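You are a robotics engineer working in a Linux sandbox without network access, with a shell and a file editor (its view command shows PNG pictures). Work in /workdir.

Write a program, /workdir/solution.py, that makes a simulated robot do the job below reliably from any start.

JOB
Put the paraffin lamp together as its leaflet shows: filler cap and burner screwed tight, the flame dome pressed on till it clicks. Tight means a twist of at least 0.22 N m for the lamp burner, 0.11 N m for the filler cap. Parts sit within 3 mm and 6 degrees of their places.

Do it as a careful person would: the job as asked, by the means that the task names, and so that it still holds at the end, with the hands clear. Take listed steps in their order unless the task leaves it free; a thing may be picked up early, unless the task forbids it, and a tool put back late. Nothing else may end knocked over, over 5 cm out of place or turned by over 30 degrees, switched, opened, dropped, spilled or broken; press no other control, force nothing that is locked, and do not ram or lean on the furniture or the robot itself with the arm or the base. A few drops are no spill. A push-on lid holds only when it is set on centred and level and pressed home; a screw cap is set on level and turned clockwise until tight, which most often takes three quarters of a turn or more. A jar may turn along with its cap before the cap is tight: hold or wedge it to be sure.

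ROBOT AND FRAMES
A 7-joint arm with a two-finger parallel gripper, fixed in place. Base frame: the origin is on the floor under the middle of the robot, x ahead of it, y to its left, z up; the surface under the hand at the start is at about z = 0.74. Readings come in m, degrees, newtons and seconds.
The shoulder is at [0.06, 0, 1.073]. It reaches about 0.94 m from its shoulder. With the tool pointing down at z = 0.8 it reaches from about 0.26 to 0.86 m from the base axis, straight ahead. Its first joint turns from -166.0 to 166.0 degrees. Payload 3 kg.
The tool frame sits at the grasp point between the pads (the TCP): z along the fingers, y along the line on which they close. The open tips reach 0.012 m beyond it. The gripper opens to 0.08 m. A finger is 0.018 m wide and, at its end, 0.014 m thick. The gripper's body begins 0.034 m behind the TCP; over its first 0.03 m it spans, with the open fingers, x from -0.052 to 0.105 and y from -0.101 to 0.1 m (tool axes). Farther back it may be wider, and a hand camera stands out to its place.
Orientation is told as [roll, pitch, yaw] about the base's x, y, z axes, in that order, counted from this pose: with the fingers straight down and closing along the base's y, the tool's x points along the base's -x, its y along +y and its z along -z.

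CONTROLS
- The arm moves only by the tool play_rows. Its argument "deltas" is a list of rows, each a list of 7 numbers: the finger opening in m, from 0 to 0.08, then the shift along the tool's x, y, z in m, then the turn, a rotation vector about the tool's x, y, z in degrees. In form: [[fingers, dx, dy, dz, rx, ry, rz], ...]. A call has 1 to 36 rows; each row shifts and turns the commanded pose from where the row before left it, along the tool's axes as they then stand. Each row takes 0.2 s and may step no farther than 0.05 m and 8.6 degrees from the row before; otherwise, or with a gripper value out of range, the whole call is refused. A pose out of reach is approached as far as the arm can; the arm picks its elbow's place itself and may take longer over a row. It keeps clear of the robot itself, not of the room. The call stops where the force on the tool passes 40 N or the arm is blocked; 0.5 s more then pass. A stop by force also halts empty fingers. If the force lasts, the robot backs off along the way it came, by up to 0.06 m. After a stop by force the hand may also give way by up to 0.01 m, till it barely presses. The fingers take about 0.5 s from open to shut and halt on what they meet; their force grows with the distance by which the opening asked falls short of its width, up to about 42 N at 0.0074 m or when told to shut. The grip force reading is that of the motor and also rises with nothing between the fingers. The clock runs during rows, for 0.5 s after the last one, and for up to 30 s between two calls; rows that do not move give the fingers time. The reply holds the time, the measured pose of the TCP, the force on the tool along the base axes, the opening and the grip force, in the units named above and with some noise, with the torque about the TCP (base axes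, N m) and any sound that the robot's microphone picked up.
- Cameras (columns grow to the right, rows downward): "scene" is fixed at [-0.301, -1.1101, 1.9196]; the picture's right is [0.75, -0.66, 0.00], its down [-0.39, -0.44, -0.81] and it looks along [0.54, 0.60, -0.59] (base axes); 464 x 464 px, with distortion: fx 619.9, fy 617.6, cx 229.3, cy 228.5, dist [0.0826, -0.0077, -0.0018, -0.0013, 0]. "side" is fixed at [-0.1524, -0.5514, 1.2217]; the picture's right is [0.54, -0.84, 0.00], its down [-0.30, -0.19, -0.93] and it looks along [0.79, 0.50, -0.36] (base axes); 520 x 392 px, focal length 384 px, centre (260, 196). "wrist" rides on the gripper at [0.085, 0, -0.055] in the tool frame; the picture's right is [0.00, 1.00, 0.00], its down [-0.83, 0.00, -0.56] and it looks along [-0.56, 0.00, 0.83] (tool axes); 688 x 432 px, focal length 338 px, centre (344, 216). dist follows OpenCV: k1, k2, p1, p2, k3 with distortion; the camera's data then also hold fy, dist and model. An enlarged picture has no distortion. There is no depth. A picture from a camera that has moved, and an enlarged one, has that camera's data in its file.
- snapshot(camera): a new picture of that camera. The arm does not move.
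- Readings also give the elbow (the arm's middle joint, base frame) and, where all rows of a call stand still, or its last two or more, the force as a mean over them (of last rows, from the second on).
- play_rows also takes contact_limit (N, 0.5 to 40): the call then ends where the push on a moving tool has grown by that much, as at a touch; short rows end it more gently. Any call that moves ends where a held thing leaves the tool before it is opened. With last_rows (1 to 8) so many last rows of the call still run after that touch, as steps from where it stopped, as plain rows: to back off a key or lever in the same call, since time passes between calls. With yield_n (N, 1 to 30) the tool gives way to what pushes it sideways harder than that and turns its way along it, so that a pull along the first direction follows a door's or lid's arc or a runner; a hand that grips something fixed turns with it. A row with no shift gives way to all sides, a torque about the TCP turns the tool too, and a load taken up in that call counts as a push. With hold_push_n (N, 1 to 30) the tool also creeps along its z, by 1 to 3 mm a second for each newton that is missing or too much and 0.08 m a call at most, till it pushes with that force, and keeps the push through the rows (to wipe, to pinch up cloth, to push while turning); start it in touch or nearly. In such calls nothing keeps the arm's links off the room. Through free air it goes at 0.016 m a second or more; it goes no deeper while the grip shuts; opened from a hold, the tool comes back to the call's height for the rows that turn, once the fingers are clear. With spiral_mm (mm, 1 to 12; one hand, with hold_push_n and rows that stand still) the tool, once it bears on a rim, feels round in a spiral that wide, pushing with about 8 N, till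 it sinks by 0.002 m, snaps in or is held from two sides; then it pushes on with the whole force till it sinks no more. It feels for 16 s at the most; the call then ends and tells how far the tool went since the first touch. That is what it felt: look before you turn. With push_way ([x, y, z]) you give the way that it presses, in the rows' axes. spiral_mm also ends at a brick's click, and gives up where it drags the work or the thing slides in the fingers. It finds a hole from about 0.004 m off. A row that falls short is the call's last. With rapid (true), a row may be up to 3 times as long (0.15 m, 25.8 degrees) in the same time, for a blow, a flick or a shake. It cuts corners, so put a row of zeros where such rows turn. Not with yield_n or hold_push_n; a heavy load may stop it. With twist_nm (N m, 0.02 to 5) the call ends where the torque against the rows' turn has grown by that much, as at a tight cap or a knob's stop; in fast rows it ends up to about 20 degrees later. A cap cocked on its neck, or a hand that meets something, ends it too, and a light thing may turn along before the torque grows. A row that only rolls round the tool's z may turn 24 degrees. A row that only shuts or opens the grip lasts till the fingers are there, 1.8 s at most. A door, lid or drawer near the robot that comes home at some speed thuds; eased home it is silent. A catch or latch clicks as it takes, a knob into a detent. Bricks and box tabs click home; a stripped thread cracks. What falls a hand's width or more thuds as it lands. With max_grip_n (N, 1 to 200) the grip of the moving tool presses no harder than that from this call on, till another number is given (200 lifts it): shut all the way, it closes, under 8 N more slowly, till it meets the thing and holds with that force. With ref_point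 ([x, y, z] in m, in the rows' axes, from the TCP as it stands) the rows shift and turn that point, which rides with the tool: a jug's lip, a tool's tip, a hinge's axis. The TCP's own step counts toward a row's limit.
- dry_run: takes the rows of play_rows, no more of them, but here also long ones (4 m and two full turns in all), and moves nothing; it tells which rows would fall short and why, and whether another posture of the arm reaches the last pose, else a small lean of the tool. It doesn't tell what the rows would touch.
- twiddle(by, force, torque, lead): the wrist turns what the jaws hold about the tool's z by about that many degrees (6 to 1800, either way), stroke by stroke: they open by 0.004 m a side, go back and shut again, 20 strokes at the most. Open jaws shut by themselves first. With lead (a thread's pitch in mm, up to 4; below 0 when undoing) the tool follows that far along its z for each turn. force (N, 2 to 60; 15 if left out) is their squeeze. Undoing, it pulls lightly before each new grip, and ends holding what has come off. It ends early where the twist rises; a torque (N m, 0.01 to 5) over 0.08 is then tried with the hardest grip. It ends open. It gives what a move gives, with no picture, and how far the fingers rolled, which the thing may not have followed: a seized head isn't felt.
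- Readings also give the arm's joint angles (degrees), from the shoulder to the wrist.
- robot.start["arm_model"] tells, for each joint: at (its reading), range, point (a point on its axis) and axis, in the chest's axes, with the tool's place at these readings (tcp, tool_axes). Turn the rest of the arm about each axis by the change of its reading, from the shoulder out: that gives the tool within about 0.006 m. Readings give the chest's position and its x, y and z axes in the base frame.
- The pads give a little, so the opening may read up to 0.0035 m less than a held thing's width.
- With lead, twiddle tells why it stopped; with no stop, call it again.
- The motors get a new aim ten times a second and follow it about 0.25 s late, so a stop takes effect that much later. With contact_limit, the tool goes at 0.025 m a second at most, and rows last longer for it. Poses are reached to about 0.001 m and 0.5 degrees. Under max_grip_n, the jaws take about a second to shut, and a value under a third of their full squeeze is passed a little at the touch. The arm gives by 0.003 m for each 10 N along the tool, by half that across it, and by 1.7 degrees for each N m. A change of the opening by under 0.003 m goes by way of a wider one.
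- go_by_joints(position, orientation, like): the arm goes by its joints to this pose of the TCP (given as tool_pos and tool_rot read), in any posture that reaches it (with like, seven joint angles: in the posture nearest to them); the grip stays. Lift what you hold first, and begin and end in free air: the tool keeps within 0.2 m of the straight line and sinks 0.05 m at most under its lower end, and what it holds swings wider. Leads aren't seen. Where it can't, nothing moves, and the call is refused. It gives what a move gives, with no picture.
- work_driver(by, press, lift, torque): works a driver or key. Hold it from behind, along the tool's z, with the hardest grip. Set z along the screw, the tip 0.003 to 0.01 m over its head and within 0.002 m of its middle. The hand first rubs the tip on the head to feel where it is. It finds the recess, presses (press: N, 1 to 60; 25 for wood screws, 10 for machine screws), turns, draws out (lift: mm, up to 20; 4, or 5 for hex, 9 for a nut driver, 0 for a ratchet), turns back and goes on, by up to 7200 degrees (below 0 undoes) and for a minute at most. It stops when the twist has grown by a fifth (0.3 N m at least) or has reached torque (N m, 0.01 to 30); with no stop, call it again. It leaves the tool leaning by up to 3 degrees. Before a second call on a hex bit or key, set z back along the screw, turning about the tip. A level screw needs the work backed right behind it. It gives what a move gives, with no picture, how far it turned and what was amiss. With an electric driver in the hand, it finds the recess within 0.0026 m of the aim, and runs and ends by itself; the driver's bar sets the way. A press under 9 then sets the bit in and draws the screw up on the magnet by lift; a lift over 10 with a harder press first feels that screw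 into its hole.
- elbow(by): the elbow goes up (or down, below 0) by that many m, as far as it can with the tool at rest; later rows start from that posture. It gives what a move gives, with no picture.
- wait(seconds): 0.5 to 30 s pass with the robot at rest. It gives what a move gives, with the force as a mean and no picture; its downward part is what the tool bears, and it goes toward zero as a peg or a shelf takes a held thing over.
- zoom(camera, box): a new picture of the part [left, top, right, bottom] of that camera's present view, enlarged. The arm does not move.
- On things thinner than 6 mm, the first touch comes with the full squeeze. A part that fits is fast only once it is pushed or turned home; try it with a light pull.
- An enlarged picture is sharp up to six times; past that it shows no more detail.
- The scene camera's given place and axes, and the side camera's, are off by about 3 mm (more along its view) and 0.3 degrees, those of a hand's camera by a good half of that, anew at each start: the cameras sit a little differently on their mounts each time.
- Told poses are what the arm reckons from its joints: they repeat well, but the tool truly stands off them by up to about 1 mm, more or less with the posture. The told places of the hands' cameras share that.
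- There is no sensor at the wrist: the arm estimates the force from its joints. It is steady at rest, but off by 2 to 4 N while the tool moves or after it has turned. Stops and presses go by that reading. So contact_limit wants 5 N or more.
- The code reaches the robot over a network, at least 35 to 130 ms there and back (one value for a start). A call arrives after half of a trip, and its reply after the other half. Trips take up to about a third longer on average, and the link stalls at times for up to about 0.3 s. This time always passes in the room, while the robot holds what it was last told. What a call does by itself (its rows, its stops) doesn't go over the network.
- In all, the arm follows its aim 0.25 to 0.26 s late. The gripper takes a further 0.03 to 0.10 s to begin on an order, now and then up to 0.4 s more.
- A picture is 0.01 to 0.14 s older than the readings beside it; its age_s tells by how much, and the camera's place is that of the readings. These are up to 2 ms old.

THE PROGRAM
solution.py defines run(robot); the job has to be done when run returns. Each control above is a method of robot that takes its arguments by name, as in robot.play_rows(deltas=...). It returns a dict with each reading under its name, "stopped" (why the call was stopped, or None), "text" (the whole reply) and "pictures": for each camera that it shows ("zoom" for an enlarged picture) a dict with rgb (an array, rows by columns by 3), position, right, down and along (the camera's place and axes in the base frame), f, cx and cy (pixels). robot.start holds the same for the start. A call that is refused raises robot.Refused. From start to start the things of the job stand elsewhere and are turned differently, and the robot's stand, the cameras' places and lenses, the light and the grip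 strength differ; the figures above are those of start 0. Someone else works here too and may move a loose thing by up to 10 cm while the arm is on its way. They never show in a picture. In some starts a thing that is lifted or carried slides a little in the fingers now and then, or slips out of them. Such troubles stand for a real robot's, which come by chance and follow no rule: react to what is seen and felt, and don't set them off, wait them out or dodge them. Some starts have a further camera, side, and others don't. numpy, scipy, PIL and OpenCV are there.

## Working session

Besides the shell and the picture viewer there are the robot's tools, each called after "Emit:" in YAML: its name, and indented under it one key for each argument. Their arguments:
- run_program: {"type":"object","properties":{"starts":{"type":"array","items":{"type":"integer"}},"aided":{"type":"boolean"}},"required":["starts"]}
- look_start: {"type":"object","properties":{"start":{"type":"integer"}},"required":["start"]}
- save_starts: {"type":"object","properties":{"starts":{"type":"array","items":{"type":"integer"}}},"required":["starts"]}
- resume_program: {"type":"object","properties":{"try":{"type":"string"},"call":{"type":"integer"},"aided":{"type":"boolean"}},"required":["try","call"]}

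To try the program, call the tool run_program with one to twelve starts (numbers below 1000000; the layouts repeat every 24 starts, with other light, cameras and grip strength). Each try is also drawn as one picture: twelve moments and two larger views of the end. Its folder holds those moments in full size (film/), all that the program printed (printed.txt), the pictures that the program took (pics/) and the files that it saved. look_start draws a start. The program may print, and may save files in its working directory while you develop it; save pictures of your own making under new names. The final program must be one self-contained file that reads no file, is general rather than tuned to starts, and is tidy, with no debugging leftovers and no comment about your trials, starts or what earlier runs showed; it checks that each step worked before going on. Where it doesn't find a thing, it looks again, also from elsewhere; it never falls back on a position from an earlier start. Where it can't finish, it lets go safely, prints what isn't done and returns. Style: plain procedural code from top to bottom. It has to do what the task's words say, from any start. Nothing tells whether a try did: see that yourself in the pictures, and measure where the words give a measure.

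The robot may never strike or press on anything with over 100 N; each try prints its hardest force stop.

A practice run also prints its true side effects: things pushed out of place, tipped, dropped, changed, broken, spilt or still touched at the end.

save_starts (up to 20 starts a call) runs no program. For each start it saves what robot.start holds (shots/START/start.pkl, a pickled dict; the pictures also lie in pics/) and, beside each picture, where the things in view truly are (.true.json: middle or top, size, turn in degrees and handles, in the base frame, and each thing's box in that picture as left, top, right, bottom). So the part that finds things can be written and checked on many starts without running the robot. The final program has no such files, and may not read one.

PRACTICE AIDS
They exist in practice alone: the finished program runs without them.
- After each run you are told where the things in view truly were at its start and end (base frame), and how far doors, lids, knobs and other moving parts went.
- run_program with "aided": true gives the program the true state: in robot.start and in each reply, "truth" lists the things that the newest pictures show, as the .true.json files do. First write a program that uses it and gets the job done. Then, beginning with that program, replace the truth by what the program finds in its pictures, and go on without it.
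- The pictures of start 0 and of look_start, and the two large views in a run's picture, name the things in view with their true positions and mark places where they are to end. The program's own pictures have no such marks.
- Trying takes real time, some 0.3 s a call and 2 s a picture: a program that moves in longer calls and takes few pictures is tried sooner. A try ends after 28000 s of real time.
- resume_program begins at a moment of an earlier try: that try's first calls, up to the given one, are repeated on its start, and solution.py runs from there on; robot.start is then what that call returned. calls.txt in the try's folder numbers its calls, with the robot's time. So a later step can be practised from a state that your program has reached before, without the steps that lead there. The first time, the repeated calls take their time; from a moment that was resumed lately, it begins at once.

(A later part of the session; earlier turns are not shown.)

```bash
cd /workdir && cat dev/p2_vision.py
```

```text
# ---------------------------------------------------------------- pictures

def camera(picture):
    """Place and axes (right, down, along) of the hand camera, with its mounting error taken out."""
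    hand = picture["hand"][1]
    axes = np.column_stack([picture["right"], picture["down"], picture["along"]])
    return picture["position"] + hand @ state["mount"][:3], turn(hand @ state["mount"][3:]) @ axes


def project(picture, points):
    eye, axes = camera(picture)
    local = (points - eye) @ axes
    return picture["f"] * local[..., :2] / np.maximum(local[..., 2:], 1e-3) + [picture["cx"] - 0.5, picture["cy"] - 0.5]


def sample(image, pixels):
    return cv2.remap(image, pixels.astype("f"), None, cv2.INTER_LINEAR)


def cover(picture, mask, points, margin):
    """Blank the part of a mask that the hull of these points covers."""
    eye, axes = camera(picture)
    points = points[(points - eye) @ axes[:, 2] > 0.02]
    if len(points) > 2:
        hull = cv2.convexHull(np.round(project(picture, points)).astype(np.int32))
        cv2.fillConvexPoly(mask, hull, 0)
        cv2.polylines(mask, [hull], True, 0, 2 * margin + 1)


def prepare(picture, hand, opening):
    """Add to a picture what the searches need: its edges, and where the fingers leave the view free."""
    picture = dict(picture, hand=hand)
    picture["smooth"] = cv2.GaussianBlur(picture["rgb"].astype("f"), (0, 0), 0.9)
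    gx, gy = (cv2.Sobel(picture["smooth"], -1, *order) / 8 for order in ((1, 0), (0, 1)))
    strength = (gx * gx + gy * gy).sum(2, keepdims=True) + 12
    picture["grain"] = np.dstack([(gx * gx - gy * gy).sum(2), 2 * (gx * gy).sum(2)]) / strength
    picture["free"] = np.ones(picture["rgb"].shape[:2], "f")
    for side in (-1, 1):
        for piece in (((0.014, 0.0115), (0.016, -0.008)), ((0.017, -0.006), (0.033, -0.035))):
            corners = [(x, side * (opening / 2 + y), z) for width, z in piece for y in (0, width) for x in (-0.01, 0.01)]
            cover(picture, picture["free"], hand[0] + corners @ hand[1].T, 3)
    return picture


def shoot(centre=None, radius=None):
    """A picture of the hand camera; given a ball in space, enlarged round it."""
    if centre is None:
        picture = call("snapshot", camera="wrist")["pictures"]["wrist"]
    else:
        view = wide_view(*tool())
        size = np.array(view["rgb"].shape[1::-1])
        seen = project(view, centre + radius * np.vstack([np.eye(3), -np.eye(3)])).clip(0, size)
        half = size * np.clip(0.6 * (np.ptp(seen, axis=0) / size).max(), 0.1, 0.5)
        middle = np.clip((seen.min(0) + seen.max(0)) / 2, half, size - half)
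        box = np.concatenate([middle - half, middle + half]).astype(int).tolist()
        picture = call("zoom", camera="wrist", box=box)["pictures"]["zoom"]
    return prepare(picture, tool(), state["reading"]["width"])


def wide_view(p, R):
    """The hand camera's data for a tool pose."""
    first, (p0, R0) = state["first view"]
    view = dict(first, hand=(p, R), position=p + R @ R0.T @ (first["position"] - p0))
    view.update({axis: R @ R0.T @ first[axis] for axis in ("right", "down", "along")})
    return view


# ---------------------------------------------------------------- finding things by their colours

def tones(picture):
    """Redness, blueness and brightness of each pixel, against those of the grey table."""
    red, green, blue = cv2.split(np.log(cv2.GaussianBlur(picture["smooth"], (0, 0), 0.7) + 6))
    tone = np.dstack([red - green, blue - green, green])
    grey = (np.abs(tone[..., :2] - [0, -0.06]).max(2) < 0.12) & (picture["free"] > 0)
    return cv2.split(tone - np.median(tone[grey] if grey.any() else tone[0], axis=0))


def colour_map(picture, colour):
    if "tones" not in picture:
        picture["tones"] = tones(picture)
    red, blue, bright = picture["tones"]
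    if colour == "green":
        found = (red < -0.25) & (bright < -0.2)
    elif colour == "white":
        found = (np.abs(red - 0.05) < 0.05) & (blue > -0.16) & (bright + 8 * red > 0.4)
    elif colour == "glass":
        found = (np.abs(red + 0.06) < 0.035) & (np.abs(blue + 0.06) < 0.06)
    elif colour == "wood":
        found = (np.abs(red - 0.25) < 0.1) & (np.abs(blue + 1.5 * red) < 0.13)
    elif colour == "copper":
        found = (red > 0.4) & (red + 0.33 * blue > 0.22)
    elif colour == "brass":
        found = (red > 0.02) & (blue < -0.12 - 1.6 * red)
    else:
        shine = cv2.morphologyEx(bright + 4 * np.clip(red, -0.05, 0.05), cv2.MORPH_CLOSE, np.ones((21, 21)))
        return np.clip(2 * shine, 0, 1)
    return found.astype("f")


def sweep(pictures, colour, patterns, cell):
    """Slide patterns of weighted points (x, y, height, weight) over the table.

    Gives, for each pattern and grid place, how well the points show that colour in all pictures."""
    grid = np.stack(np.meshgrid(np.arange(0.15, 1.2, cell), np.arange(-0.72, 0.66, cell), [state["table"]]), -1)[:, :, 0]
    maps = [np.dstack([colour_map(picture, colour) * picture["open"], picture["open"]]) for picture in pictures]
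    scores = np.zeros((len(patterns), *grid.shape[:2]), "f")
    for height in np.unique(patterns[0][:, 2]):
        total = sum(sample(image, project(picture, grid + height * UP)) for image, picture in zip(maps, pictures))
        layer = total[..., 0] / (total[..., 1] + 0.7)
        for score, pattern in zip(scores, patterns):
            points = pattern[np.isclose(pattern[:, 2], height)]
            cells = np.round(points[:, :2] / cell).astype(int)
            reach = np.abs(cells).max()
            kernel = np.zeros((2 * reach + 1, 2 * reach + 1), "f")
            np.add.at(kernel, (cells[:, 1] + reach, cells[:, 0] + reach), points[:, 3])
            score += cv2.filter2D(layer, -1, kernel, borderType=cv2.BORDER_CONSTANT)
    return grid, scores


def circle(radius, height, count=72):
    angle = np.linspace(0, 2 * np.pi, count, endpoint=False)
    return np.column_stack([radius * np.cos(angle), radius * np.sin(angle), np.full(count, height)])


def weighted(inside, outside):
    return np.vstack([np.c_[inside, np.full(len(inside), 1 / len(inside))],
                      np.c_[outside, np.full(len(outside), -1 / len(outside))]])


def find_prism(name, pictures):
    """Find the leaflet by its white face, or the holder by its wooden top round the burner."""
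    half = PRISMS[name][0]
    if name == "leaflet":
        rows = [(-0.097 + 0.536 * z, z) for z in (0.01, 0.06, 0.13, 0.2, 0.255)]
        inside = [(x, y, z) for y, z in rows for x in np.linspace(0.008 - half, half - 0.008, 15)]
        inside += [(x, y, z) for y, z in rows for x in (0.008 - half, half - 0.008)] * 6
        outside = [(x, y, z) for y, z in rows for x in (-0.01 - half, half + 0.01)] * 3
        outside += [(x, rows[0][0] - 0.02, rows[0][1]) for x in np.linspace(-half, half, 25)]
        colour, yaws = "paper", np.arange(-170, -9, 2)
    else:
        inside = [(x, y, 0.055) for x in np.linspace(-0.08, 0.08, 33) for y in np.linspace(-0.03, 0.03, 13)
                  if np.hypot(x - 0.04, y) > 0.035]
        outside = [(x, y, 0.055) for x in np.linspace(-0.09, 0.09, 25) for y in (-0.045, 0.045)]
        outside += [(x, y, 0.055) for x in (-0.095, 0.095) for y in np.linspace(-0.035, 0.035, 15)]
        colour, yaws = "wood", np.arange(0, 360, 3)
    turns = turn(np.outer(np.radians(yaws), UP))
    grid, scores = sweep(pictures, colour, [weighted(inside @ R.T, outside @ R.T) for R in turns], 0.004)
    best = np.unravel_index(scores.argmax(), scores.shape)
    state["things"][name] = grid[best[1:]], turns[best[0]]
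    note("prism", name, grid[best[1:]], yaws[best[0]], scores[best])  # DEV
    return scores[best] > 0.25


def find_round(names, pictures):
    """Find a round thing, with what is mounted on it: its colour proposes places and its edges decide."""
    colour, bottom, bands = LOOKS[names[0]]
    inside = [circle(r, bottom + z) for z, inner, outer in bands for r in np.linspace(inner, outer, 8)[1:]]
    outside = [circle(r, bottom + z) for z, _, outer in bands if outer > 0.6 * bands[0][2] for r in (outer + 7, outer + 12)]
    grid, (score,) = sweep(pictures, colour, [weighted(np.vstack(inside) / 1000, np.vstack(outside) / 1000)], 0.002)
    for name in names:
        state["things"].setdefault(name, (np.zeros(3), np.eye(3)))
    proposals = []
    for _ in range(4):
        best = np.unravel_index(score.argmax(), score.shape)
        displace(names, grid[best] + bottom / 1000 * UP - place(names[0]))
        proposals.append((slide(names, pictures, patch(0.012, 0.0015)), score[best], place(names[0])))
        score[np.linalg.norm(grid - grid[best], axis=2) < 0.03] = 0
    edges, colours, at = max(proposals, key=lambda proposal: proposal[0] + proposal[1])
    displace(names, at - place(names[0]))
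    note("found", names[0], edges, colours, off(names[0]))  # DEV
    return edges > 0.22 and edges + colours > 0.65


def place(name):
    return state["things"][name][0]


def surface(name, step=0.006):
    """Points all over a thing, where it stands."""
    if name in PRISMS:
        half, section = PRISMS[name]
        border = [point for a, b in zip(section, section[1:] + section[:1]) for point in line(a, b, step)]
        points = np.array([(x, y, z) for x in line(-half, half, step) for y, z in border])
    else:
        profile = PROFILES[name]
        border = [point for a, b in zip(profile, profile[1:]) for point in line(a, b, step)]
        points = np.vstack([circle(r, z, int(6.3 * r / step) + 1) for r, z in border])
    p, R = state["things"][name]
    return p + points @ R.T


def line(a, b, step):
    return np.linspace(a, b, int(np.linalg.norm(np.subtract(a, b)) / step) + 2)


# ---------------------------------------------------------------- measuring things by their edges

def hides(profile, points, eye):
    """Which of the points a body of revolution hides from the eye (all in the body's frame)."""
    a, b = profile[:-1], profile[1:]
    way = (eye - points) / np.linalg.norm(eye - points, axis=1, keepdims=True)
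    rise = np.where(np.abs(b[:, 1] - a[:, 1]) < 1e-6, 1e-6, b[:, 1] - a[:, 1])
    slope = (b[:, 0] - a[:, 0]) / rise
    r0, r1 = a[:, 0] + slope * (points[:, 2:] - a[:, 1]), slope * way[:, 2:]
    A = (way[:, :2] ** 2).sum(1, keepdims=True) - r1 ** 2
    B = (way[:, :2] * points[:, :2]).sum(1, keepdims=True) - r0 * r1
    D = B * B - A * ((points[:, :2] ** 2).sum(1, keepdims=True) - r0 ** 2)
    t = (-B + np.multiply.outer([-1, 1], np.sqrt(np.abs(D)))) / A
    share = (points[:, 2:] + t * way[:, 2:] - a[:, 1]) / rise
    return ((D > 0) & (t > 0.0006) & (share >= 0) & (share <= 1)).any((0, 2))


def contour(profile, eye, step):
    """Points and directions of the rims and flanks that a body of revolution shows to the eye."""
    sides = np.diff(profile, axis=0)
    normals = sides[:, ::-1] * [1, -1] / np.linalg.norm(sides, axis=1, keepdims=True)
    away, heading = np.hypot(*eye[:2]), np.arctan2(eye[1], eye[0])
    points, ways = [], []
    for k, (r, z) in enumerate(profile):
        if r > 0:
            rim = circle(r, z, max(12, int(2 * np.pi * r / step)))
            before, after = normals[max(k - 1, 0)], normals[min(k, len(sides) - 1)]
            faces = [n[0] * (rim[:, :2] @ eye[:2] / r - r) + n[1] * (eye[2] - z) > 0 for n in (before, after)]
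            convex = before[0] * after[1] > before[1] * after[0]
            sharp = before @ after < 0.85 or k in (0, len(sides))
            rim = rim[(faces[0] != faces[1]) & convex | faces[0] & faces[1] & sharp]
            points.append(rim)
            ways.append(np.cross(UP, rim))
    for (r, z), side, normal in zip(profile, sides, normals):
        grazing = (normal[0] * r + normal[1] * (z - eye[2])) / (normal[0] * away + 1e-9)
        count = round(np.linalg.norm(side) * away / np.linalg.norm(eye) / step)
        if normal[0] > 0.05 and abs(grazing) < 1 and count:
            for angle in heading + np.arccos(grazing) * np.array([-1, 1]):
                plane = np.array([[np.cos(angle), np.sin(angle), 0], UP])
                points.append(([r, z] + np.outer((np.arange(count) + 0.5) / count, side)) @ plane)
                ways.append(np.tile(side @ plane, (count, 1)))
    return np.vstack(points), np.vstack(ways)


def outline(names, picture):
    """Points on the edges of these things that a picture should show, and the pixel normals there."""
    eye = camera(picture)[0]
    points, ways = [], []
    for name in names:
        p, R = state["things"][name]
        for piece in PIECES.get(name, [name]):
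            step = 4 * np.linalg.norm(eye - p - PROFILES[piece][:, 1].mean() * UP) / picture["f"]
            local, way = contour(PROFILES[piece], (eye - p) @ R, step)
            points.append(p + local @ R.T)
            ways.append(way @ R.T)
    points, ways = np.vstack(points), np.vstack(ways)
    pixels = project(picture, points)
    along = project(picture, points + 1e-4 * ways / np.linalg.norm(ways, axis=1, keepdims=True)) - pixels
    seen = ((pixels > 3) & (pixels < np.array(picture["rgb"].shape[1::-1]) - 4)).all(1)
    seen &= (sample(picture["free"], pixels[None])[0] > 0.9) | ((points - picture["hand"][0]) @ picture["hand"][1][:, 0] > 0.012)
    for name, (p, R) in state["things"].items():
        if name in PROFILES:
            for piece in PIECES.get(name, [name]):
                seen[seen] = ~hides(PROFILES[piece], (points[seen] - p) @ R, (eye - p) @ R)
    along = along[seen] / np.linalg.norm(along[seen], axis=1, keepdims=True)
    return points[seen], along[:, ::-1] * [-1, 1]


def patch(reach, step, axes=np.eye(3)[:2]):
    """Shifts on a square grid in the plane of two axes."""
    ticks = np.arange(-round(reach / step), round(reach / step) + 1) * step
    return np.stack(np.meshgrid(ticks, ticks), -1).reshape(-1, 2) @ axes


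def displace(names, shift, tilt=np.zeros(3)):
    pivot = place(names[0])
    for name in names:
        p, R = state["things"][name]
        state["things"][name] = pivot + shift + turn(tilt) @ (p - pivot), turn(tilt) @ R


def slide(names, pictures, shifts):
    """Move things by the shift that lays their outline best on the pictures' edges; gives that agreement."""
    total, count = np.zeros(len(shifts)), 40
    for picture in pictures:
        points, normals = outline(names, picture)
        if len(points):
            grain = sample(picture["grain"], project(picture, points + shifts[:, None]))
            total += grain[..., 0] @ (normals[:, 0] ** 2 - normals[:, 1] ** 2) + grain[..., 1] @ (2 * normals.prod(1))
            count += len(points)
    displace(names, shifts[total.argmax()])
    return total.max() / count


def nearest_edges(picture, pixels, normals, reach):
    """How far along each normal the nearest edge lies, in pixels, and how strong it is."""
    ticks = np.arange(-reach - 1, reach + 1.01, 0.5)
    line = pixels[:, None] + ticks[:, None] * normals[:, None]
    colours = sum(sample(picture["smooth"], line + k * normals[:, None, ::-1] * [-1, 1]) for k in (-1.5, 0, 1.5)) / 3
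    slope = np.linalg.norm(colours[:, 2:] - colours[:, :-2], axis=2)
    peaks = (slope[:, 1:-1] >= slope[:, :-2]) & (slope[:, 1:-1] > slope[:, 2:])
    merit = peaks * np.minimum(slope[:, 1:-1], 25) * np.exp(-(ticks[2:-2] / reach) ** 2)
    rows, best = np.arange(len(pixels)), merit.argmax(1)
    a, b, c = (slope[rows, best + k] for k in range(3))
    return ticks[best + 2] + 0.25 * (a - c) / np.minimum(a - 2 * b + c, -1e-6), b * (merit.max(1) > 0)


def refine(names, picture, freedom):
    """Fit things to a picture's edges; gives the share of their outline that is confirmed.

    Each row of `freedom` is a likely move: a shift and a tilt."""
    moved = np.zeros(len(freedom))
    for window in (0.0015, 0.001, 0.0008, 0.0006, 0.0005, 0.0005):
        points, normals = outline(names, picture)
        if len(points) < 10:
            return 0
        pixels = project(picture, points)
        scale = picture["f"] / np.linalg.norm(points.mean(0) - camera(picture)[0])
        reach = max(2, round(window * scale))
        gap, strength = nearest_edges(picture, pixels, normals, reach)
        pull = np.column_stack([((project(picture, points + 1e-5 * e) - pixels) * normals).sum(1) / 1e-5 for e in np.eye(3)])
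        J = np.hstack([pull, np.cross(points - place(names[0]), pull)]) @ freedom.T
        weight = np.clip(strength / 8, 0, 1) ** 2 / (1 + (gap / (0.4 * reach)) ** 2) / (0.0005 * scale) ** 2
        step = np.linalg.solve(np.eye(len(freedom)) + J.T @ (J * weight[:, None]), J.T @ (weight * gap) - moved)
        moved += step
        displace(names, *np.split(step @ freedom, 2))
    return ((strength > 3) & (np.abs(gap) < max(1, 0.0003 * scale))).sum() / (len(points) + 20)
```

```bash
cd /workdir && cat dev/p3_plan.py dev/p4_job.py dev/dev_only.py dev/x1.py
```

```text
# ---------------------------------------------------------------- keeping clear

def box_faces(x0, x1, y0, y1, z0, z1):
    points = np.stack(np.meshgrid(line(x0, x1, 0.012), line(y0, y1, 0.012), line(z0, z1, 0.012)), -1).reshape(-1, 3)
    return points[((points == [x0, y0, z0]) | (points == [x1, y1, z1])).any(1)]


def gap_to(names, points, reach):
    """For each row of points, the least distance to the surfaces of these things, up to `reach`."""
    if not names:
        return np.full(points.shape[:2], reach)
    tree = cKDTree(np.vstack([surface(name) for name in names]))
    return np.minimum(tree.query(points, distance_upper_bound=reach)[0], reach)


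def clearance(angles, handled=()):
    """For each posture, the least gap between the arm, with what it holds, and the things on the table.

    The fingers may touch the things that are handled; the rest of the hand must only just miss those."""
    w = (state["reading"]["width"] if state["held"] else state["opening"]) / 2
    finger = np.vstack([box_faces(-0.009, 0.009, w, w + 0.015, -0.01, 0.012), box_faces(-0.01, 0.01, w, w + 0.03, -0.035, -0.015)])
    front = [finger, finger * [1, -1, 1]]
    if state["held"]:
        front.append((surface(state["held"], 0.012) - tool()[0]) @ tool()[1])
    places, axes, p, R = chain(angles)
    front = p[:, None] + np.vstack(front) @ R.transpose(0, 2, 1)
    body = p[:, None] + np.vstack([box_faces(*box) for box in HAND]) @ R.transpose(0, 2, 1)
    wrist, elbow = places[:, 5], places[:, 3]
    arm = [p - back * R[:, :, 2] for back in (0.15, 0.18, 0.21, 0.24)] + [wrist + side * axes[:, 5] for side in (-0.07, 0, 0.07)]
    arm = np.stack([*arm, *np.linspace(wrist, elbow, 10), *np.linspace(elbow, places[:, 1], 6)], 1)
    radius = np.where(np.arange(arm.shape[1]) < 4, 0.052, 0.066)
    things = [name for name in state["things"] if name != state["held"]]
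    gaps = [gap_to([name for name in things if name not in handled], np.hstack([front, body]), 0.05),
            gap_to(things, arm, 0.12) - radius, arm[..., 2] - radius - state["table"],
            np.where(gap_to([name for name in things if name in handled], body, 0.01) > 0.004, 1, 0),
            np.where(body[..., 2] > state["table"] + 0.006, 1, 0),
            (state["bounds"] - body[..., :2]).min(2), (state["bounds"] - arm[..., :2]).min(2) - radius]
    return np.hstack(gaps).min(1)


def travel(goal):
    """Go to a posture by the joints, over raised and drawn-in postures where the direct way is not clear."""
    ends = np.array([joints(), goal])
    _, _, p, R = chain(ends)
    inward = (state["shoulder"] - p) * [1, 1, 0]
    stops = []
    for q, at, axes, way in zip(ends, p, R, inward):
        shifts = [up * UP + share * way for up in (0.06, 0.15, 0.27) for share in (0, 0.15, 0.35)]
        raised, ok = solve(at + shifts, [axes] * len(shifts), q)
        stops.append([q, *raised[ok]])
    routes = [np.array([ends[0], a, b, ends[1]]) for a in stops[0] for b in stops[1]]
    routes.sort(key=lambda route: np.abs(np.diff(route, axis=0) * [1, 1, 1, 1, 0.5, 0.5, 0.1]).sum())
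    wanted = min(0.035, 0.9 * clearance(ends).min())
    best, most = None, -1
    for route in routes:
        path = np.vstack([line(a, b, 5) for a, b in zip(route, route[1:])])
        sunk = chain(path)[2][:, 2].min() < p[:, 2].min() - 0.02
        gap = 0 if sunk else clearance(path).min()
        if gap > most:
            best, most = route, gap
        if gap >= wanted:
            break
    note("travel", most, wanted, [int(np.abs(a - b).max()) for a, b in zip(best, best[1:])])  # DEV
    if most < min(0.008, wanted):
        raise Trouble("there is no clear way for the arm")
    for a, b in zip(best, best[1:]):
        for q in line(a, b, 100)[1:] if np.abs(a - b).max() > 0.01 else []:
            if jump(q)["stopped"]:
                raise Trouble("the arm was stopped on its way")
            follow_hand()


def follow_hand():
    """Keep the held part with the tool, and notice if it has gone."""
    name = state["held"]
    if name:
        p, R = tool()
        state["things"][name] = p + R @ state["grip"][0], R @ state["grip"][1]
        if abs(state["reading"]["width"] - STEPS[name]["width"] / 1000) > 0.005:
            state["held"] = None
            raise Trouble(f"the {name} has slipped out of the fingers")


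def approaches(points, axes, rise, handled):
    """Rate tool poses that are entered from above; gives their merit and the postures at the top."""
    high, ok = solve(points + rise * UP, axes)
    low, reached = solve(points, axes, high)
    ok &= reached & (np.abs(high - low).max(1) < 40)
    merit = np.full(len(points), -np.inf)
    if ok.any():
        gaps = np.min([clearance(q[ok], handled) for q in np.linspace(low, high, 4)], axis=0)
        least, most = limits()
        room = np.min([np.minimum(q - least, most - q).min(1) for q in (low[ok], high[ok])], axis=0)
        merit[ok] = np.where(gaps > 0.007, np.minimum(gaps / 0.03, 1) + 0.5 * np.minimum(room / 20, 1), -np.inf)
    return merit - np.abs(high - joints()).sum(1) / 4000, high


# ---------------------------------------------------------------- looking

def survey():
    """Look over the table and find all that is on it, from further places if something is missing."""
    if not state["held"]:
        set_fingers(0.004)
    pictures = []
    for swing in (0, 14, -14):
        for distance, height, angle, heading, lean in SURVEY:
            at = state["shoulder"] * [1, 1, 0] + turn(np.radians(angle + swing) * UP) @ [distance, 0, height]
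            (q,), (ok,) = solve(at, tool_axes(angle + swing + heading, lean))
            if ok and clearance(q)[0] > 0.03:
                travel(q)
                pictures.append(shoot())
                pictures[-1]["open"] = pictures[-1]["free"].copy()
                if state["held"]:
                    cover(pictures[-1], pictures[-1]["open"], surface(state["held"]), 4)
        missing = find_all([dict(picture, open=picture["open"].copy()) for picture in pictures])
        if not missing:
            # What lies behind and beside the things, such as a wall, is unknown and counts as solid.
            state["reach"] = np.max([state["reach"], *(place(name)[:2] for name in state["things"])], axis=0)
            state["bounds"] = state["reach"] + 0.16
            return pictures
    raise Trouble("not found: " + ", ".join(missing))


def find_all(pictures):
    missing = []
    for name in [*PRISMS, *LOOKS]:
        if name == state["held"] or name in state["lamp"][1:]:
            continue
        if name in PRISMS:
            found = find_prism(name, pictures)
        else:
            found = find_round(state["lamp"] if name == "tank" else [name], pictures)
        if name == "tank":
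            found = found and find_spout(pictures)
        if not found:
            missing.append(name)
            if name != "tank":
                del state["things"][name]
        elif name not in ("holder", "chimney"):
            for picture in pictures:
                cover(picture, picture["open"], surface(name), 1)
    return missing


def find_spout(pictures):
    """Find the filler spout, or the cap on it, as the patch of brass on the tank's top."""
    places = place("tank") + circle(0.055, 0, 360)
    points = places[:, None] + circle(0.005, 0.073, 12)
    brass = sum(sample(colour_map(picture, "brass") * picture["open"], project(picture, points)).mean(1) for picture in pictures)
    shift = places[brass.argmax()] - place("spout")
    displace([name for name in ("spout", "cap") if name in state["lamp"]], shift)
    return brass.max() > 0.12 * len(pictures)


def measure(names, group=None, freedom=LEVEL, reach=0.008):
    """Fit things in an enlarged picture, and move their group along; tells whether they are there."""
    points = np.vstack([surface(name) for name in names])
    low, high = points.min(0), points.max(0)
    picture = shoot((low + high) / 2, (high - low).max() / 2 + reach + 0.004)
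    before, was = dict(state["things"]), place(names[0])
    agreement = slide(names, [picture], patch(reach, 0.0005))
    share = refine(names, picture, freedom)
    note("measure", names, agreement, share, (place(names[0]) - was) * 1000, off(names[0]), picture=picture, names=names)  # DEV
    if share < 0.4:
        state["things"] = before
        return False
    others = [name for name in group or [] if name not in names]
    if others:
        displace(others, (place(names[0]) - was) * [1, 1, 0])
    return True


def calibrate(overview):
    """Find the hand camera's mounting error, and the tank's place with it, from views of the neck all round."""
    neck, pictures = place("neck"), []
    top = 0.079 * UP
    for offset, lean, heading in CHECK_VIEWS:
        swings = np.arange(-180, 180, 15)
        axes = np.array([tool_axes(bearing(neck) + heading + swing, lean) for swing in swings])
        merit, postures = approaches(neck + top - axes @ offset, axes, 0, ())
        if np.isfinite(merit.max()):
            travel(postures[np.argmax(merit - np.abs(swings) / 60)])
            pictures.append(shoot(neck + top, 0.028))
    start, found = np.r_[neck[:2], TABLE, np.zeros(6)], np.r_[neck, state["mount"]]
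    trust = np.diag(0.00015 / np.array([1, 1, 0.002, 0.002, 0.002, 0.002, 0.004, 0.004, 0.004]))
    for reach in (0.01, 0.001):
        rows, misses = [trust], [trust @ (start - found)]
        for picture in pictures:
            state["things"]["neck"] = found[:3], np.eye(3)
            slide(["neck"], [picture], patch(reach, 0.0005))
            if refine(["neck"], picture, LEVEL) > 0.5:
                ray, hand = place("neck") + top - camera(picture)[0], picture["hand"][1]
                across = np.eye(3) - np.outer(ray, ray) / (ray @ ray)
                rows.append(across @ np.hstack([np.eye(3), -hand, np.cross(ray, hand.T).T]))
                misses.append(across @ (place("neck") - found[:3]))
        step = np.linalg.lstsq(np.vstack(rows), np.concatenate(misses))[0]
        found = found + step
        state["mount"] = found[3:]
    left = [np.linalg.norm(miss - row @ step) for row, miss in zip(rows[1:], misses[1:])]
    note("cal", np.array(left) * 1000, found[3:6] * 1000, np.degrees(found[6:]), (found[2] - TABLE) * 1000)  # DEV
    state["things"]["neck"] = state["things"]["tank"]
    if len(left) < max(5, len(pictures) - 1) or max(left) > 0.001:
        state["mount"] = np.zeros(6)
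        raise Trouble("the views of the tank do not agree")
    displace(state["lamp"], found[:3] - place("tank"))
    state["table"] = found[2]
    for name in STEPS:
        displace([name], (state["table"] + LOOKS[name][1] / 1000 - place(name)[2]) * UP)
        slide([name], overview, patch(0.008, 0.001))


# ---------------------------------------------------------------- handling the parts

def seat(name, level):
    """Where the part's bottom lies on the lamp."""
    return place("spout" if name == "cap" else "neck") + STEPS[name][level] / 1000 * UP


def grip_points(name, bottom, axes):
    """Where the TCP stands when the fingers, with these axes, hold the part."""
    height = STEPS[name]["tips"] / 1000 - 0.012 * axes[..., 2:, 2] + 0.009 * np.abs(axes[..., 2:, 0])
    return bottom + height * UP - (0.003 * axes[..., 2] * [1, 1, 0] if name == "shade" else 0)


def plan_grip(name, bottom, lean, rise, ignore):
    axes = np.array([tool_axes(yaw, lean) for yaw in range(0, 360, 10)])
    merit, postures = approaches(grip_points(name, bottom, axes), axes, rise, ignore)
    best = merit.argmax()
    return merit[best], axes[best], postures[best]


def lift_over(name):
    return (STEPS[name]["over"] - STEPS[name]["rest"]) / 1000 + (0.015 if name in ("chimney", "shade") else 0.05)


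def lower(goal, limit=7):
    """Go straight down to a place, or until the hand bears on something; gives the height that is left."""
    for _ in range(4):
        if not glide(goal, step=0.002, contact_limit=limit):
            break
        at = tool()[0]
        if at[2] - goal[2] < 0.005 or call("wait", seconds=0.5)["force"][2] > 3:
            break
    note("lower", (tool()[0] - goal) * 1000, state["reading"]["force"], state["reading"].get("heard"))  # DEV
    return tool()[0][2] - goal[2]


def pick(name):
    """Take a loose part, with a lean of the hand that also suits its place on the lamp."""
    step = STEPS[name]
    set_fingers(step["width"] / 1000 + (0.009 if name == "ring" else 0.018))
    ignore = [name, "holder"] if name == "burner" else [name]
    rise = PROFILES[name][:, 1].max() - step["tips"] / 1000 + 0.045
    options = []
    for lean in (62, 70) if name == "shade" else (0, 15, 25, 35, 45, 55, -15):
        merit, R, posture = plan_grip(name, place(name), lean, rise, ignore)
        there = plan_grip(name, seat(name, "rest"), lean, lift_over(name), state["lamp"] + [name])[0]
        options.append((min(merit, there) - abs(lean) / 120, lean, R, posture))
        if min(merit, there) > 1.25:
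            break
    merit, state["lean"], R, posture = max(options, key=lambda option: option[0])
    note("pick", name, [(round(o[0], 2), o[1]) for o in options], posture)  # DEV
    if np.isinf(merit):
        raise Trouble(f"the hand can't get at the {name}")
    travel(posture)
    for _ in range(2):
        planned = grip_points(name, place(name), R)
        settle(planned + rise * UP, R)
        if not measure([name]):
            raise Trouble(f"the {name} is not where it was seen")
        p = grip_points(name, place(name), R)
        if np.linalg.norm(p - planned) < 0.004:
            break
    glide(p + (rise - 0.04) * UP, R)
    settle(p + (rise - 0.04) * UP, R)
    if lower(p) > 0.002:
        raise Trouble(f"the fingers met something on their way to the {name}")
    settle(p, R)
    width = set_fingers(0.0)["width"]
    note("grip", name, width, state["reading"]["finger_force"], (tool()[0] - p) * 1000)  # DEV
    if abs(width - step["width"] / 1000) > 0.004:
        raise Trouble(f"the fingers missed the {name}")
    p, R = tool()
    state["held"], state["grip"] = name, ((place(name) - p) @ R * [1, 0, 1], R.T)
    check_grip(keep=False)  # DEV
    glide(p + (0.05 if name == "burner" else 0.04) * UP, step=0.01)
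    follow_hand()


def check_grip(keep=True):
    """Measure how the held part lies in the fingers."""
    follow_hand()
    name = state["held"]
    p, R = tool()
    points = surface(name)
    picture = shoot(points.mean(0), np.ptp(points, axis=0).max() / 2 + 0.008)
    agreement = slide([name], [picture], patch(0.008, 0.0005, R.T[::2]))
    arm = place(name) - p
    freedom = [[*size * axis, 0, 0, 0] for size, axis in zip((0.002, 0.0003, 0.002), R.T)]
    freedom += [[*np.cross(size * axis, arm), *size * axis] for size, axis in zip((0.005, 0.04), R.T)]
    share = refine([name], picture, np.array(freedom))
    at, axes = state["things"][name]
    grip = (at - p) @ R, R.T @ axes
    note("inhand", name, agreement, share, (grip[0] - state["grip"][0]) * 1000, np.degrees(Rotation.from_matrix(grip[1] @ state["grip"][1].T).as_rotvec()), picture=picture, names=[name])  # DEV
    follow_hand()


def set_on(name):
    """Carry the held part to the lamp, lower it onto its place and let go."""
    step = STEPS[name]
    rise = lift_over(name)
    merit, R, posture = plan_grip(name, seat(name, "rest"), state["lean"], rise, state["lamp"])
    if np.isinf(merit):
        raise Trouble(f"the hand can't get at the {name}'s place")
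    travel(posture)
    settle(seat(name, "rest") + rise * UP - R @ state["grip"][0], R)
    check_grip()
    if not measure(step["guide"], state["lamp"]):
        raise Trouble("the lamp is not where it was seen")
    p = seat(name, "rest") - R @ state["grip"][0]
    entry = p + ((step["over"] - step["rest"]) / 1000 + 0.003) * UP
    glide(entry, R)
    settle(entry, R)
    if entry[2] - p[2] > 0.02:
        lower(p + 0.018 * UP)
        settle(tool()[0] * UP + p * [1, 1, 0], R)
    left = lower(p - 0.005 * UP) - 0.005
    follow_hand()
    note("set", name, left * 1000, off(name))  # DEV
    if left > 0.002:
        glide(p + rise * UP, step=0.01)
        follow_hand()
        raise Trouble(f"the {name} does not go down to its place")
    state["held"] = None
    state["things"][name] = seat(name, "rest"), np.eye(3)
    state["lamp"].append(name)
    set_fingers(step["width"] / 1000 + (0.009 if name in ("cap", "ring") else 0.014))
    glide(p + (0.075 if name == "shade" else 0.05) * UP, step=0.01)
    measure([name], freedom=np.diag([0.002, 0.002, 0.003, 0.03, 0.03, 0])[:5], reach=0.003)
    note("placed", name, (place(name) - seat(name, "rest")) * 1000, np.degrees(state["things"][name][1][:2, 2]))  # DEV


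def roll(degrees, pace, feed=0.0, **options):
    """Turn the hand about its axis, clockwise, with a feed along it for each full turn; gives the angle gone."""
    before, count = tool()[1], int(np.ceil(abs(degrees) / pace))
    call("play_rows", deltas=[[state["opening"], 0, 0, feed * degrees / 360 / count, 0, 0, degrees / count]] * count, **options)
    change = before.T @ tool()[1]
    return (np.degrees(np.arctan2(change[1, 0], change[0, 0])) - degrees / 2 + 180) % 360 - 180 + degrees / 2


def screw(name):
    """Turn the cap or the burner down, stroke by stroke, until it twice in a row resists with the twist asked."""
    need, opening = STEPS[name]["twist"], state["opening"]
    _, R, posture = plan_grip(name, seat(name, "rest"), 0, 0.04, state["lamp"])
    p = grip_points(name, seat(name, "rest"), R)
    rolls = np.arange(-195, 106, 5)
    postures = np.tile(solve(p - 0.006 * UP, R, posture)[0], (len(rolls), 1))
    postures[:, 6] = rolls
    free = clearance(postures, state["lamp"]) > 0.012
    runs = [run for run in np.split(rolls, np.flatnonzero(np.diff(free)) + 1) if free[rolls == run[0]]]
    first, last = max(runs, key=len)[[0, -1]]
    span = min(last - first, 250)
    R = R @ turn(np.radians((first + last - span) / 2 - posture[6]) * UP)
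    posture[6] = (first + last - span) / 2
    note("screw", name, first, last)  # DEV
    travel(posture)
    settle(p + 0.04 * UP, R)
    glide(p + 0.015 * UP, R)
    settle(p + 0.015 * UP, R)
    lower(p)
    depth = seat(name, "rest")[2] - seat(name, "home")[2]
    turned, firm = 0, 0
    while firm < 2 and turned < 1800:
        settle(p - min(depth, LEAD * turned / 360) * UP, R)
        set_fingers(0.0)
        call("play_rows", deltas=[[0, 0, 0, 0.0015, 0, 0, 0]])
        gone = roll(span - 24, 12, LEAD, twist_nm=0.1 + need)
        twists = [0, state["reading"]["wrist_torque"][2]]
        note("stroke", turned + gone, (tool()[0] - p) * 1000, state["reading"]["force"], state["reading"]["wrist_torque"], bool(state["reading"]["stopped"]))  # DEV
        if state["reading"]["stopped"] or twists[1] > need:
            while len(twists) < 8 and sorted(twists)[-2] < 0.08 + 1.2 * need:
                gone += roll(4, 4)
                twists.append(state["reading"]["wrist_torque"][2])
            note("probe", np.array(twists), (tool()[0] - p) * 1000)  # DEV
        firm = firm + 1 if sorted(twists)[-2] >= 0.08 + 1.2 * need else 0
        turned += gone
        set_fingers(opening)
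        roll(-gone, 24)
    glide(p + 0.05 * UP, step=0.01)
    state["things"][name] = seat(name, "home"), np.eye(3)
    measure([name], freedom=np.diag([0.001, 0.001, 0.003, 0, 0, 0])[:3], reach=0.001)
    note("screwed", name, (place(name) - seat(name, "home")) * 1000)  # DEV


def press_dome():
    """Press the dome home with the shut fingertips, until it clicks."""
    state["sounds"] = ""
    top = seat("dome", "home") + (PROFILES["dome"][:, 1].max() + 0.012) * UP
    axes = np.array([tool_axes(yaw) for yaw in range(0, 360, 10)])
    merit, postures = approaches(np.tile(top, (len(axes), 1)), axes, 0.02, state["lamp"])
    R = axes[merit.argmax()]
    travel(postures[merit.argmax()])
    set_fingers(0.004)
    settle(top + 0.012 * UP, R)
    left = lower(top - 0.01 * UP, 20) - 0.01
    glide(top + 0.04 * UP, step=0.01)
    note("pressed", left * 1000, state["sounds"])  # DEV
    set_fingers(0.05)
    measure(["dome"], freedom=np.diag([0.001, 0.001, 0.003, 0, 0, 0])[:3], reach=0.001)
    note("dome", (place("dome") - seat("dome", "home")) * 1000)  # DEV


def run(robot):
    start = robot.start
    model = {key: np.array(value, float) for key, value in start["arm_model"].items()}
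    chest = np.array(start["chest position"])
    state.update(robot=robot, reading=start, model=model, chest=chest, shoulder=chest + model["point"][0], opening=0.08,
                 table=TABLE, mount=np.zeros(6), things={}, lamp=["tank", "neck", "spout"], held=None, sounds="",
                 reach=np.zeros(2), bounds=np.full(2, np.inf))
    state["first view"] = start["pictures"]["wrist"], tool()
    begin()  # DEV
    set_fingers(0.004, max_grip_n=GRIP)
    calibrate(survey())
    for name in STEPS:
        for attempt in range(4):
            try:
                if attempt:
                    glide(tool()[0] + 0.04 * UP, step=0.01)
                    follow_hand()
                    survey()
                if name not in state["lamp"]:
                    if state["held"] != name:
                        pick(name)
                    set_on(name)
                if "twist" in STEPS[name]:
                    screw(name)
                if name == "dome":
                    press_dome()
                break
            except Trouble as trouble:
                note("TROUBLE", trouble)  # DEV
                print(trouble)
        else:
            return


import pickle, time
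TRUTH = {}
LONG = {'tank': 'lamp tank', 'neck': 'lamp tank', 'shade': 'lamp shade', 'ring': 'shade ring', 'burner': 'lamp burner', 'dome': 'flame dome', 'wick': 'wick tube', 'cap': 'filler cap', 'chimney': 'lamp chimney', 'leaflet': 'lamp leaflet', 'holder': 'wooden wick holder'}
LOG = open('log.txt', 'w')
COUNT = [0, 0]
_call = call
def call(name, **a):
    r = _call(name, **a)
    COUNT[0] += 1
    for t in r.get('truth') or []: TRUTH[t['name']] = t
    if r.get('heard'): note('HEARD', r['heard'], name)
    return r
def begin():
    for t in state['robot'].start.get('truth') or []: TRUTH[t['name']] = t
def off(name):
    t = TRUTH.get(LONG.get(name))
    return '' if t is None else 'err%s' % ((place(name)[:2] - t['centre'][:2]) * 1000).round(1)
def fmt(x):
    if isinstance(x, (float, np.floating)): return '%.3g' % x
    if isinstance(x, np.ndarray): return '[' + ' '.join('%.3g' % v if abs(v) < 100 else '%.0f' % v for v in np.round(x.astype(float).ravel(), 3 if np.abs(x).max() < 1.3 else 1)) + ']'
    if isinstance(x, (list, tuple)): return '(' + ' '.join(fmt(v) for v in x) + ')'
    return str(x)
def note(*a, picture=None, names=None):
    tag = ''
    if picture is not None:
        COUNT[1] += 1
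        tag = ' fit%02d' % COUNT[1]
        im = picture['rgb'][:, :, ::-1].copy()
        pts = outline(names, picture)[0]
        if len(pts):
            for u in project(picture, pts): cv2.circle(im, (int(u[0] * 8), int(u[1] * 8)), 6, (255, 0, 255), -1, cv2.LINE_AA, 3)
        cv2.putText(im, tag + ' ' + a[0] + ' ' + ','.join(names), (5, 20), 0, .6, (255, 255, 255), 1)
        cv2.imwrite('fit%02d.jpg' % COUNT[1], im)
        pickle.dump(({k: v for k, v in picture.items() if k not in ('smooth', 'grain', 'tones', 'free', 'open')}, state['reading']['width'], dict(state['things']), state['mount'], a[0], names, state.get('grip'), dict(TRUTH)), open('fit%02d.pkl' % COUNT[1], 'wb'))
    LOG.write('%d t%.0f ' % (COUNT[0], state['reading'].get('clock', 0)) + ' '.join(fmt(x) for x in a) + tag + '\n'); LOG.flush()

def init(robot):
    start = robot.start
    model = {key: np.array(value, float) for key, value in start["arm_model"].items()}
    chest = np.array(start["chest position"])
    state.update(robot=robot, reading=start, model=model, chest=chest, shoulder=chest + model["point"][0], opening=0.0,
                 table=TABLE, mount=np.zeros(6), things={}, lamp=["tank", "neck", "spout"], held=None)
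def tz(n=6):
    v=np.array([call('wait',seconds=.5)['wrist_torque'][2] for _ in range(n)]); return '%.2f+-%.2f'%(v.mean(),v.std())
def run(robot):
    init(robot); a=joints()[6]
    def yaws():
        call('snapshot',camera='wrist'); return TRUTH['lamp tank']['yaw'],TRUTH['lamp burner']['yaw'],TRUTH['lamp tank']['centre']
    print(yaws())
    for push,grip in((0,200),(.0015,200),(.0015,200),(.0015,200),(0,20),(0,16)):
        call('play_rows',deltas=[[0,0,0,push,0,0,0],[0]*7,[0]*7],max_grip_n=grip); v=[]
        for k in range(6):
            r=call('play_rows',deltas=[[0,0,0,0,0,0,4]]); v.append(r['wrist_torque'][2])
        print(push,grip,round(joints()[6]-a),v,round(np.mean(v),2),r['force'],r['tool_pos'][2],r['finger_force'],r.get('heard') or '',yaws())
```

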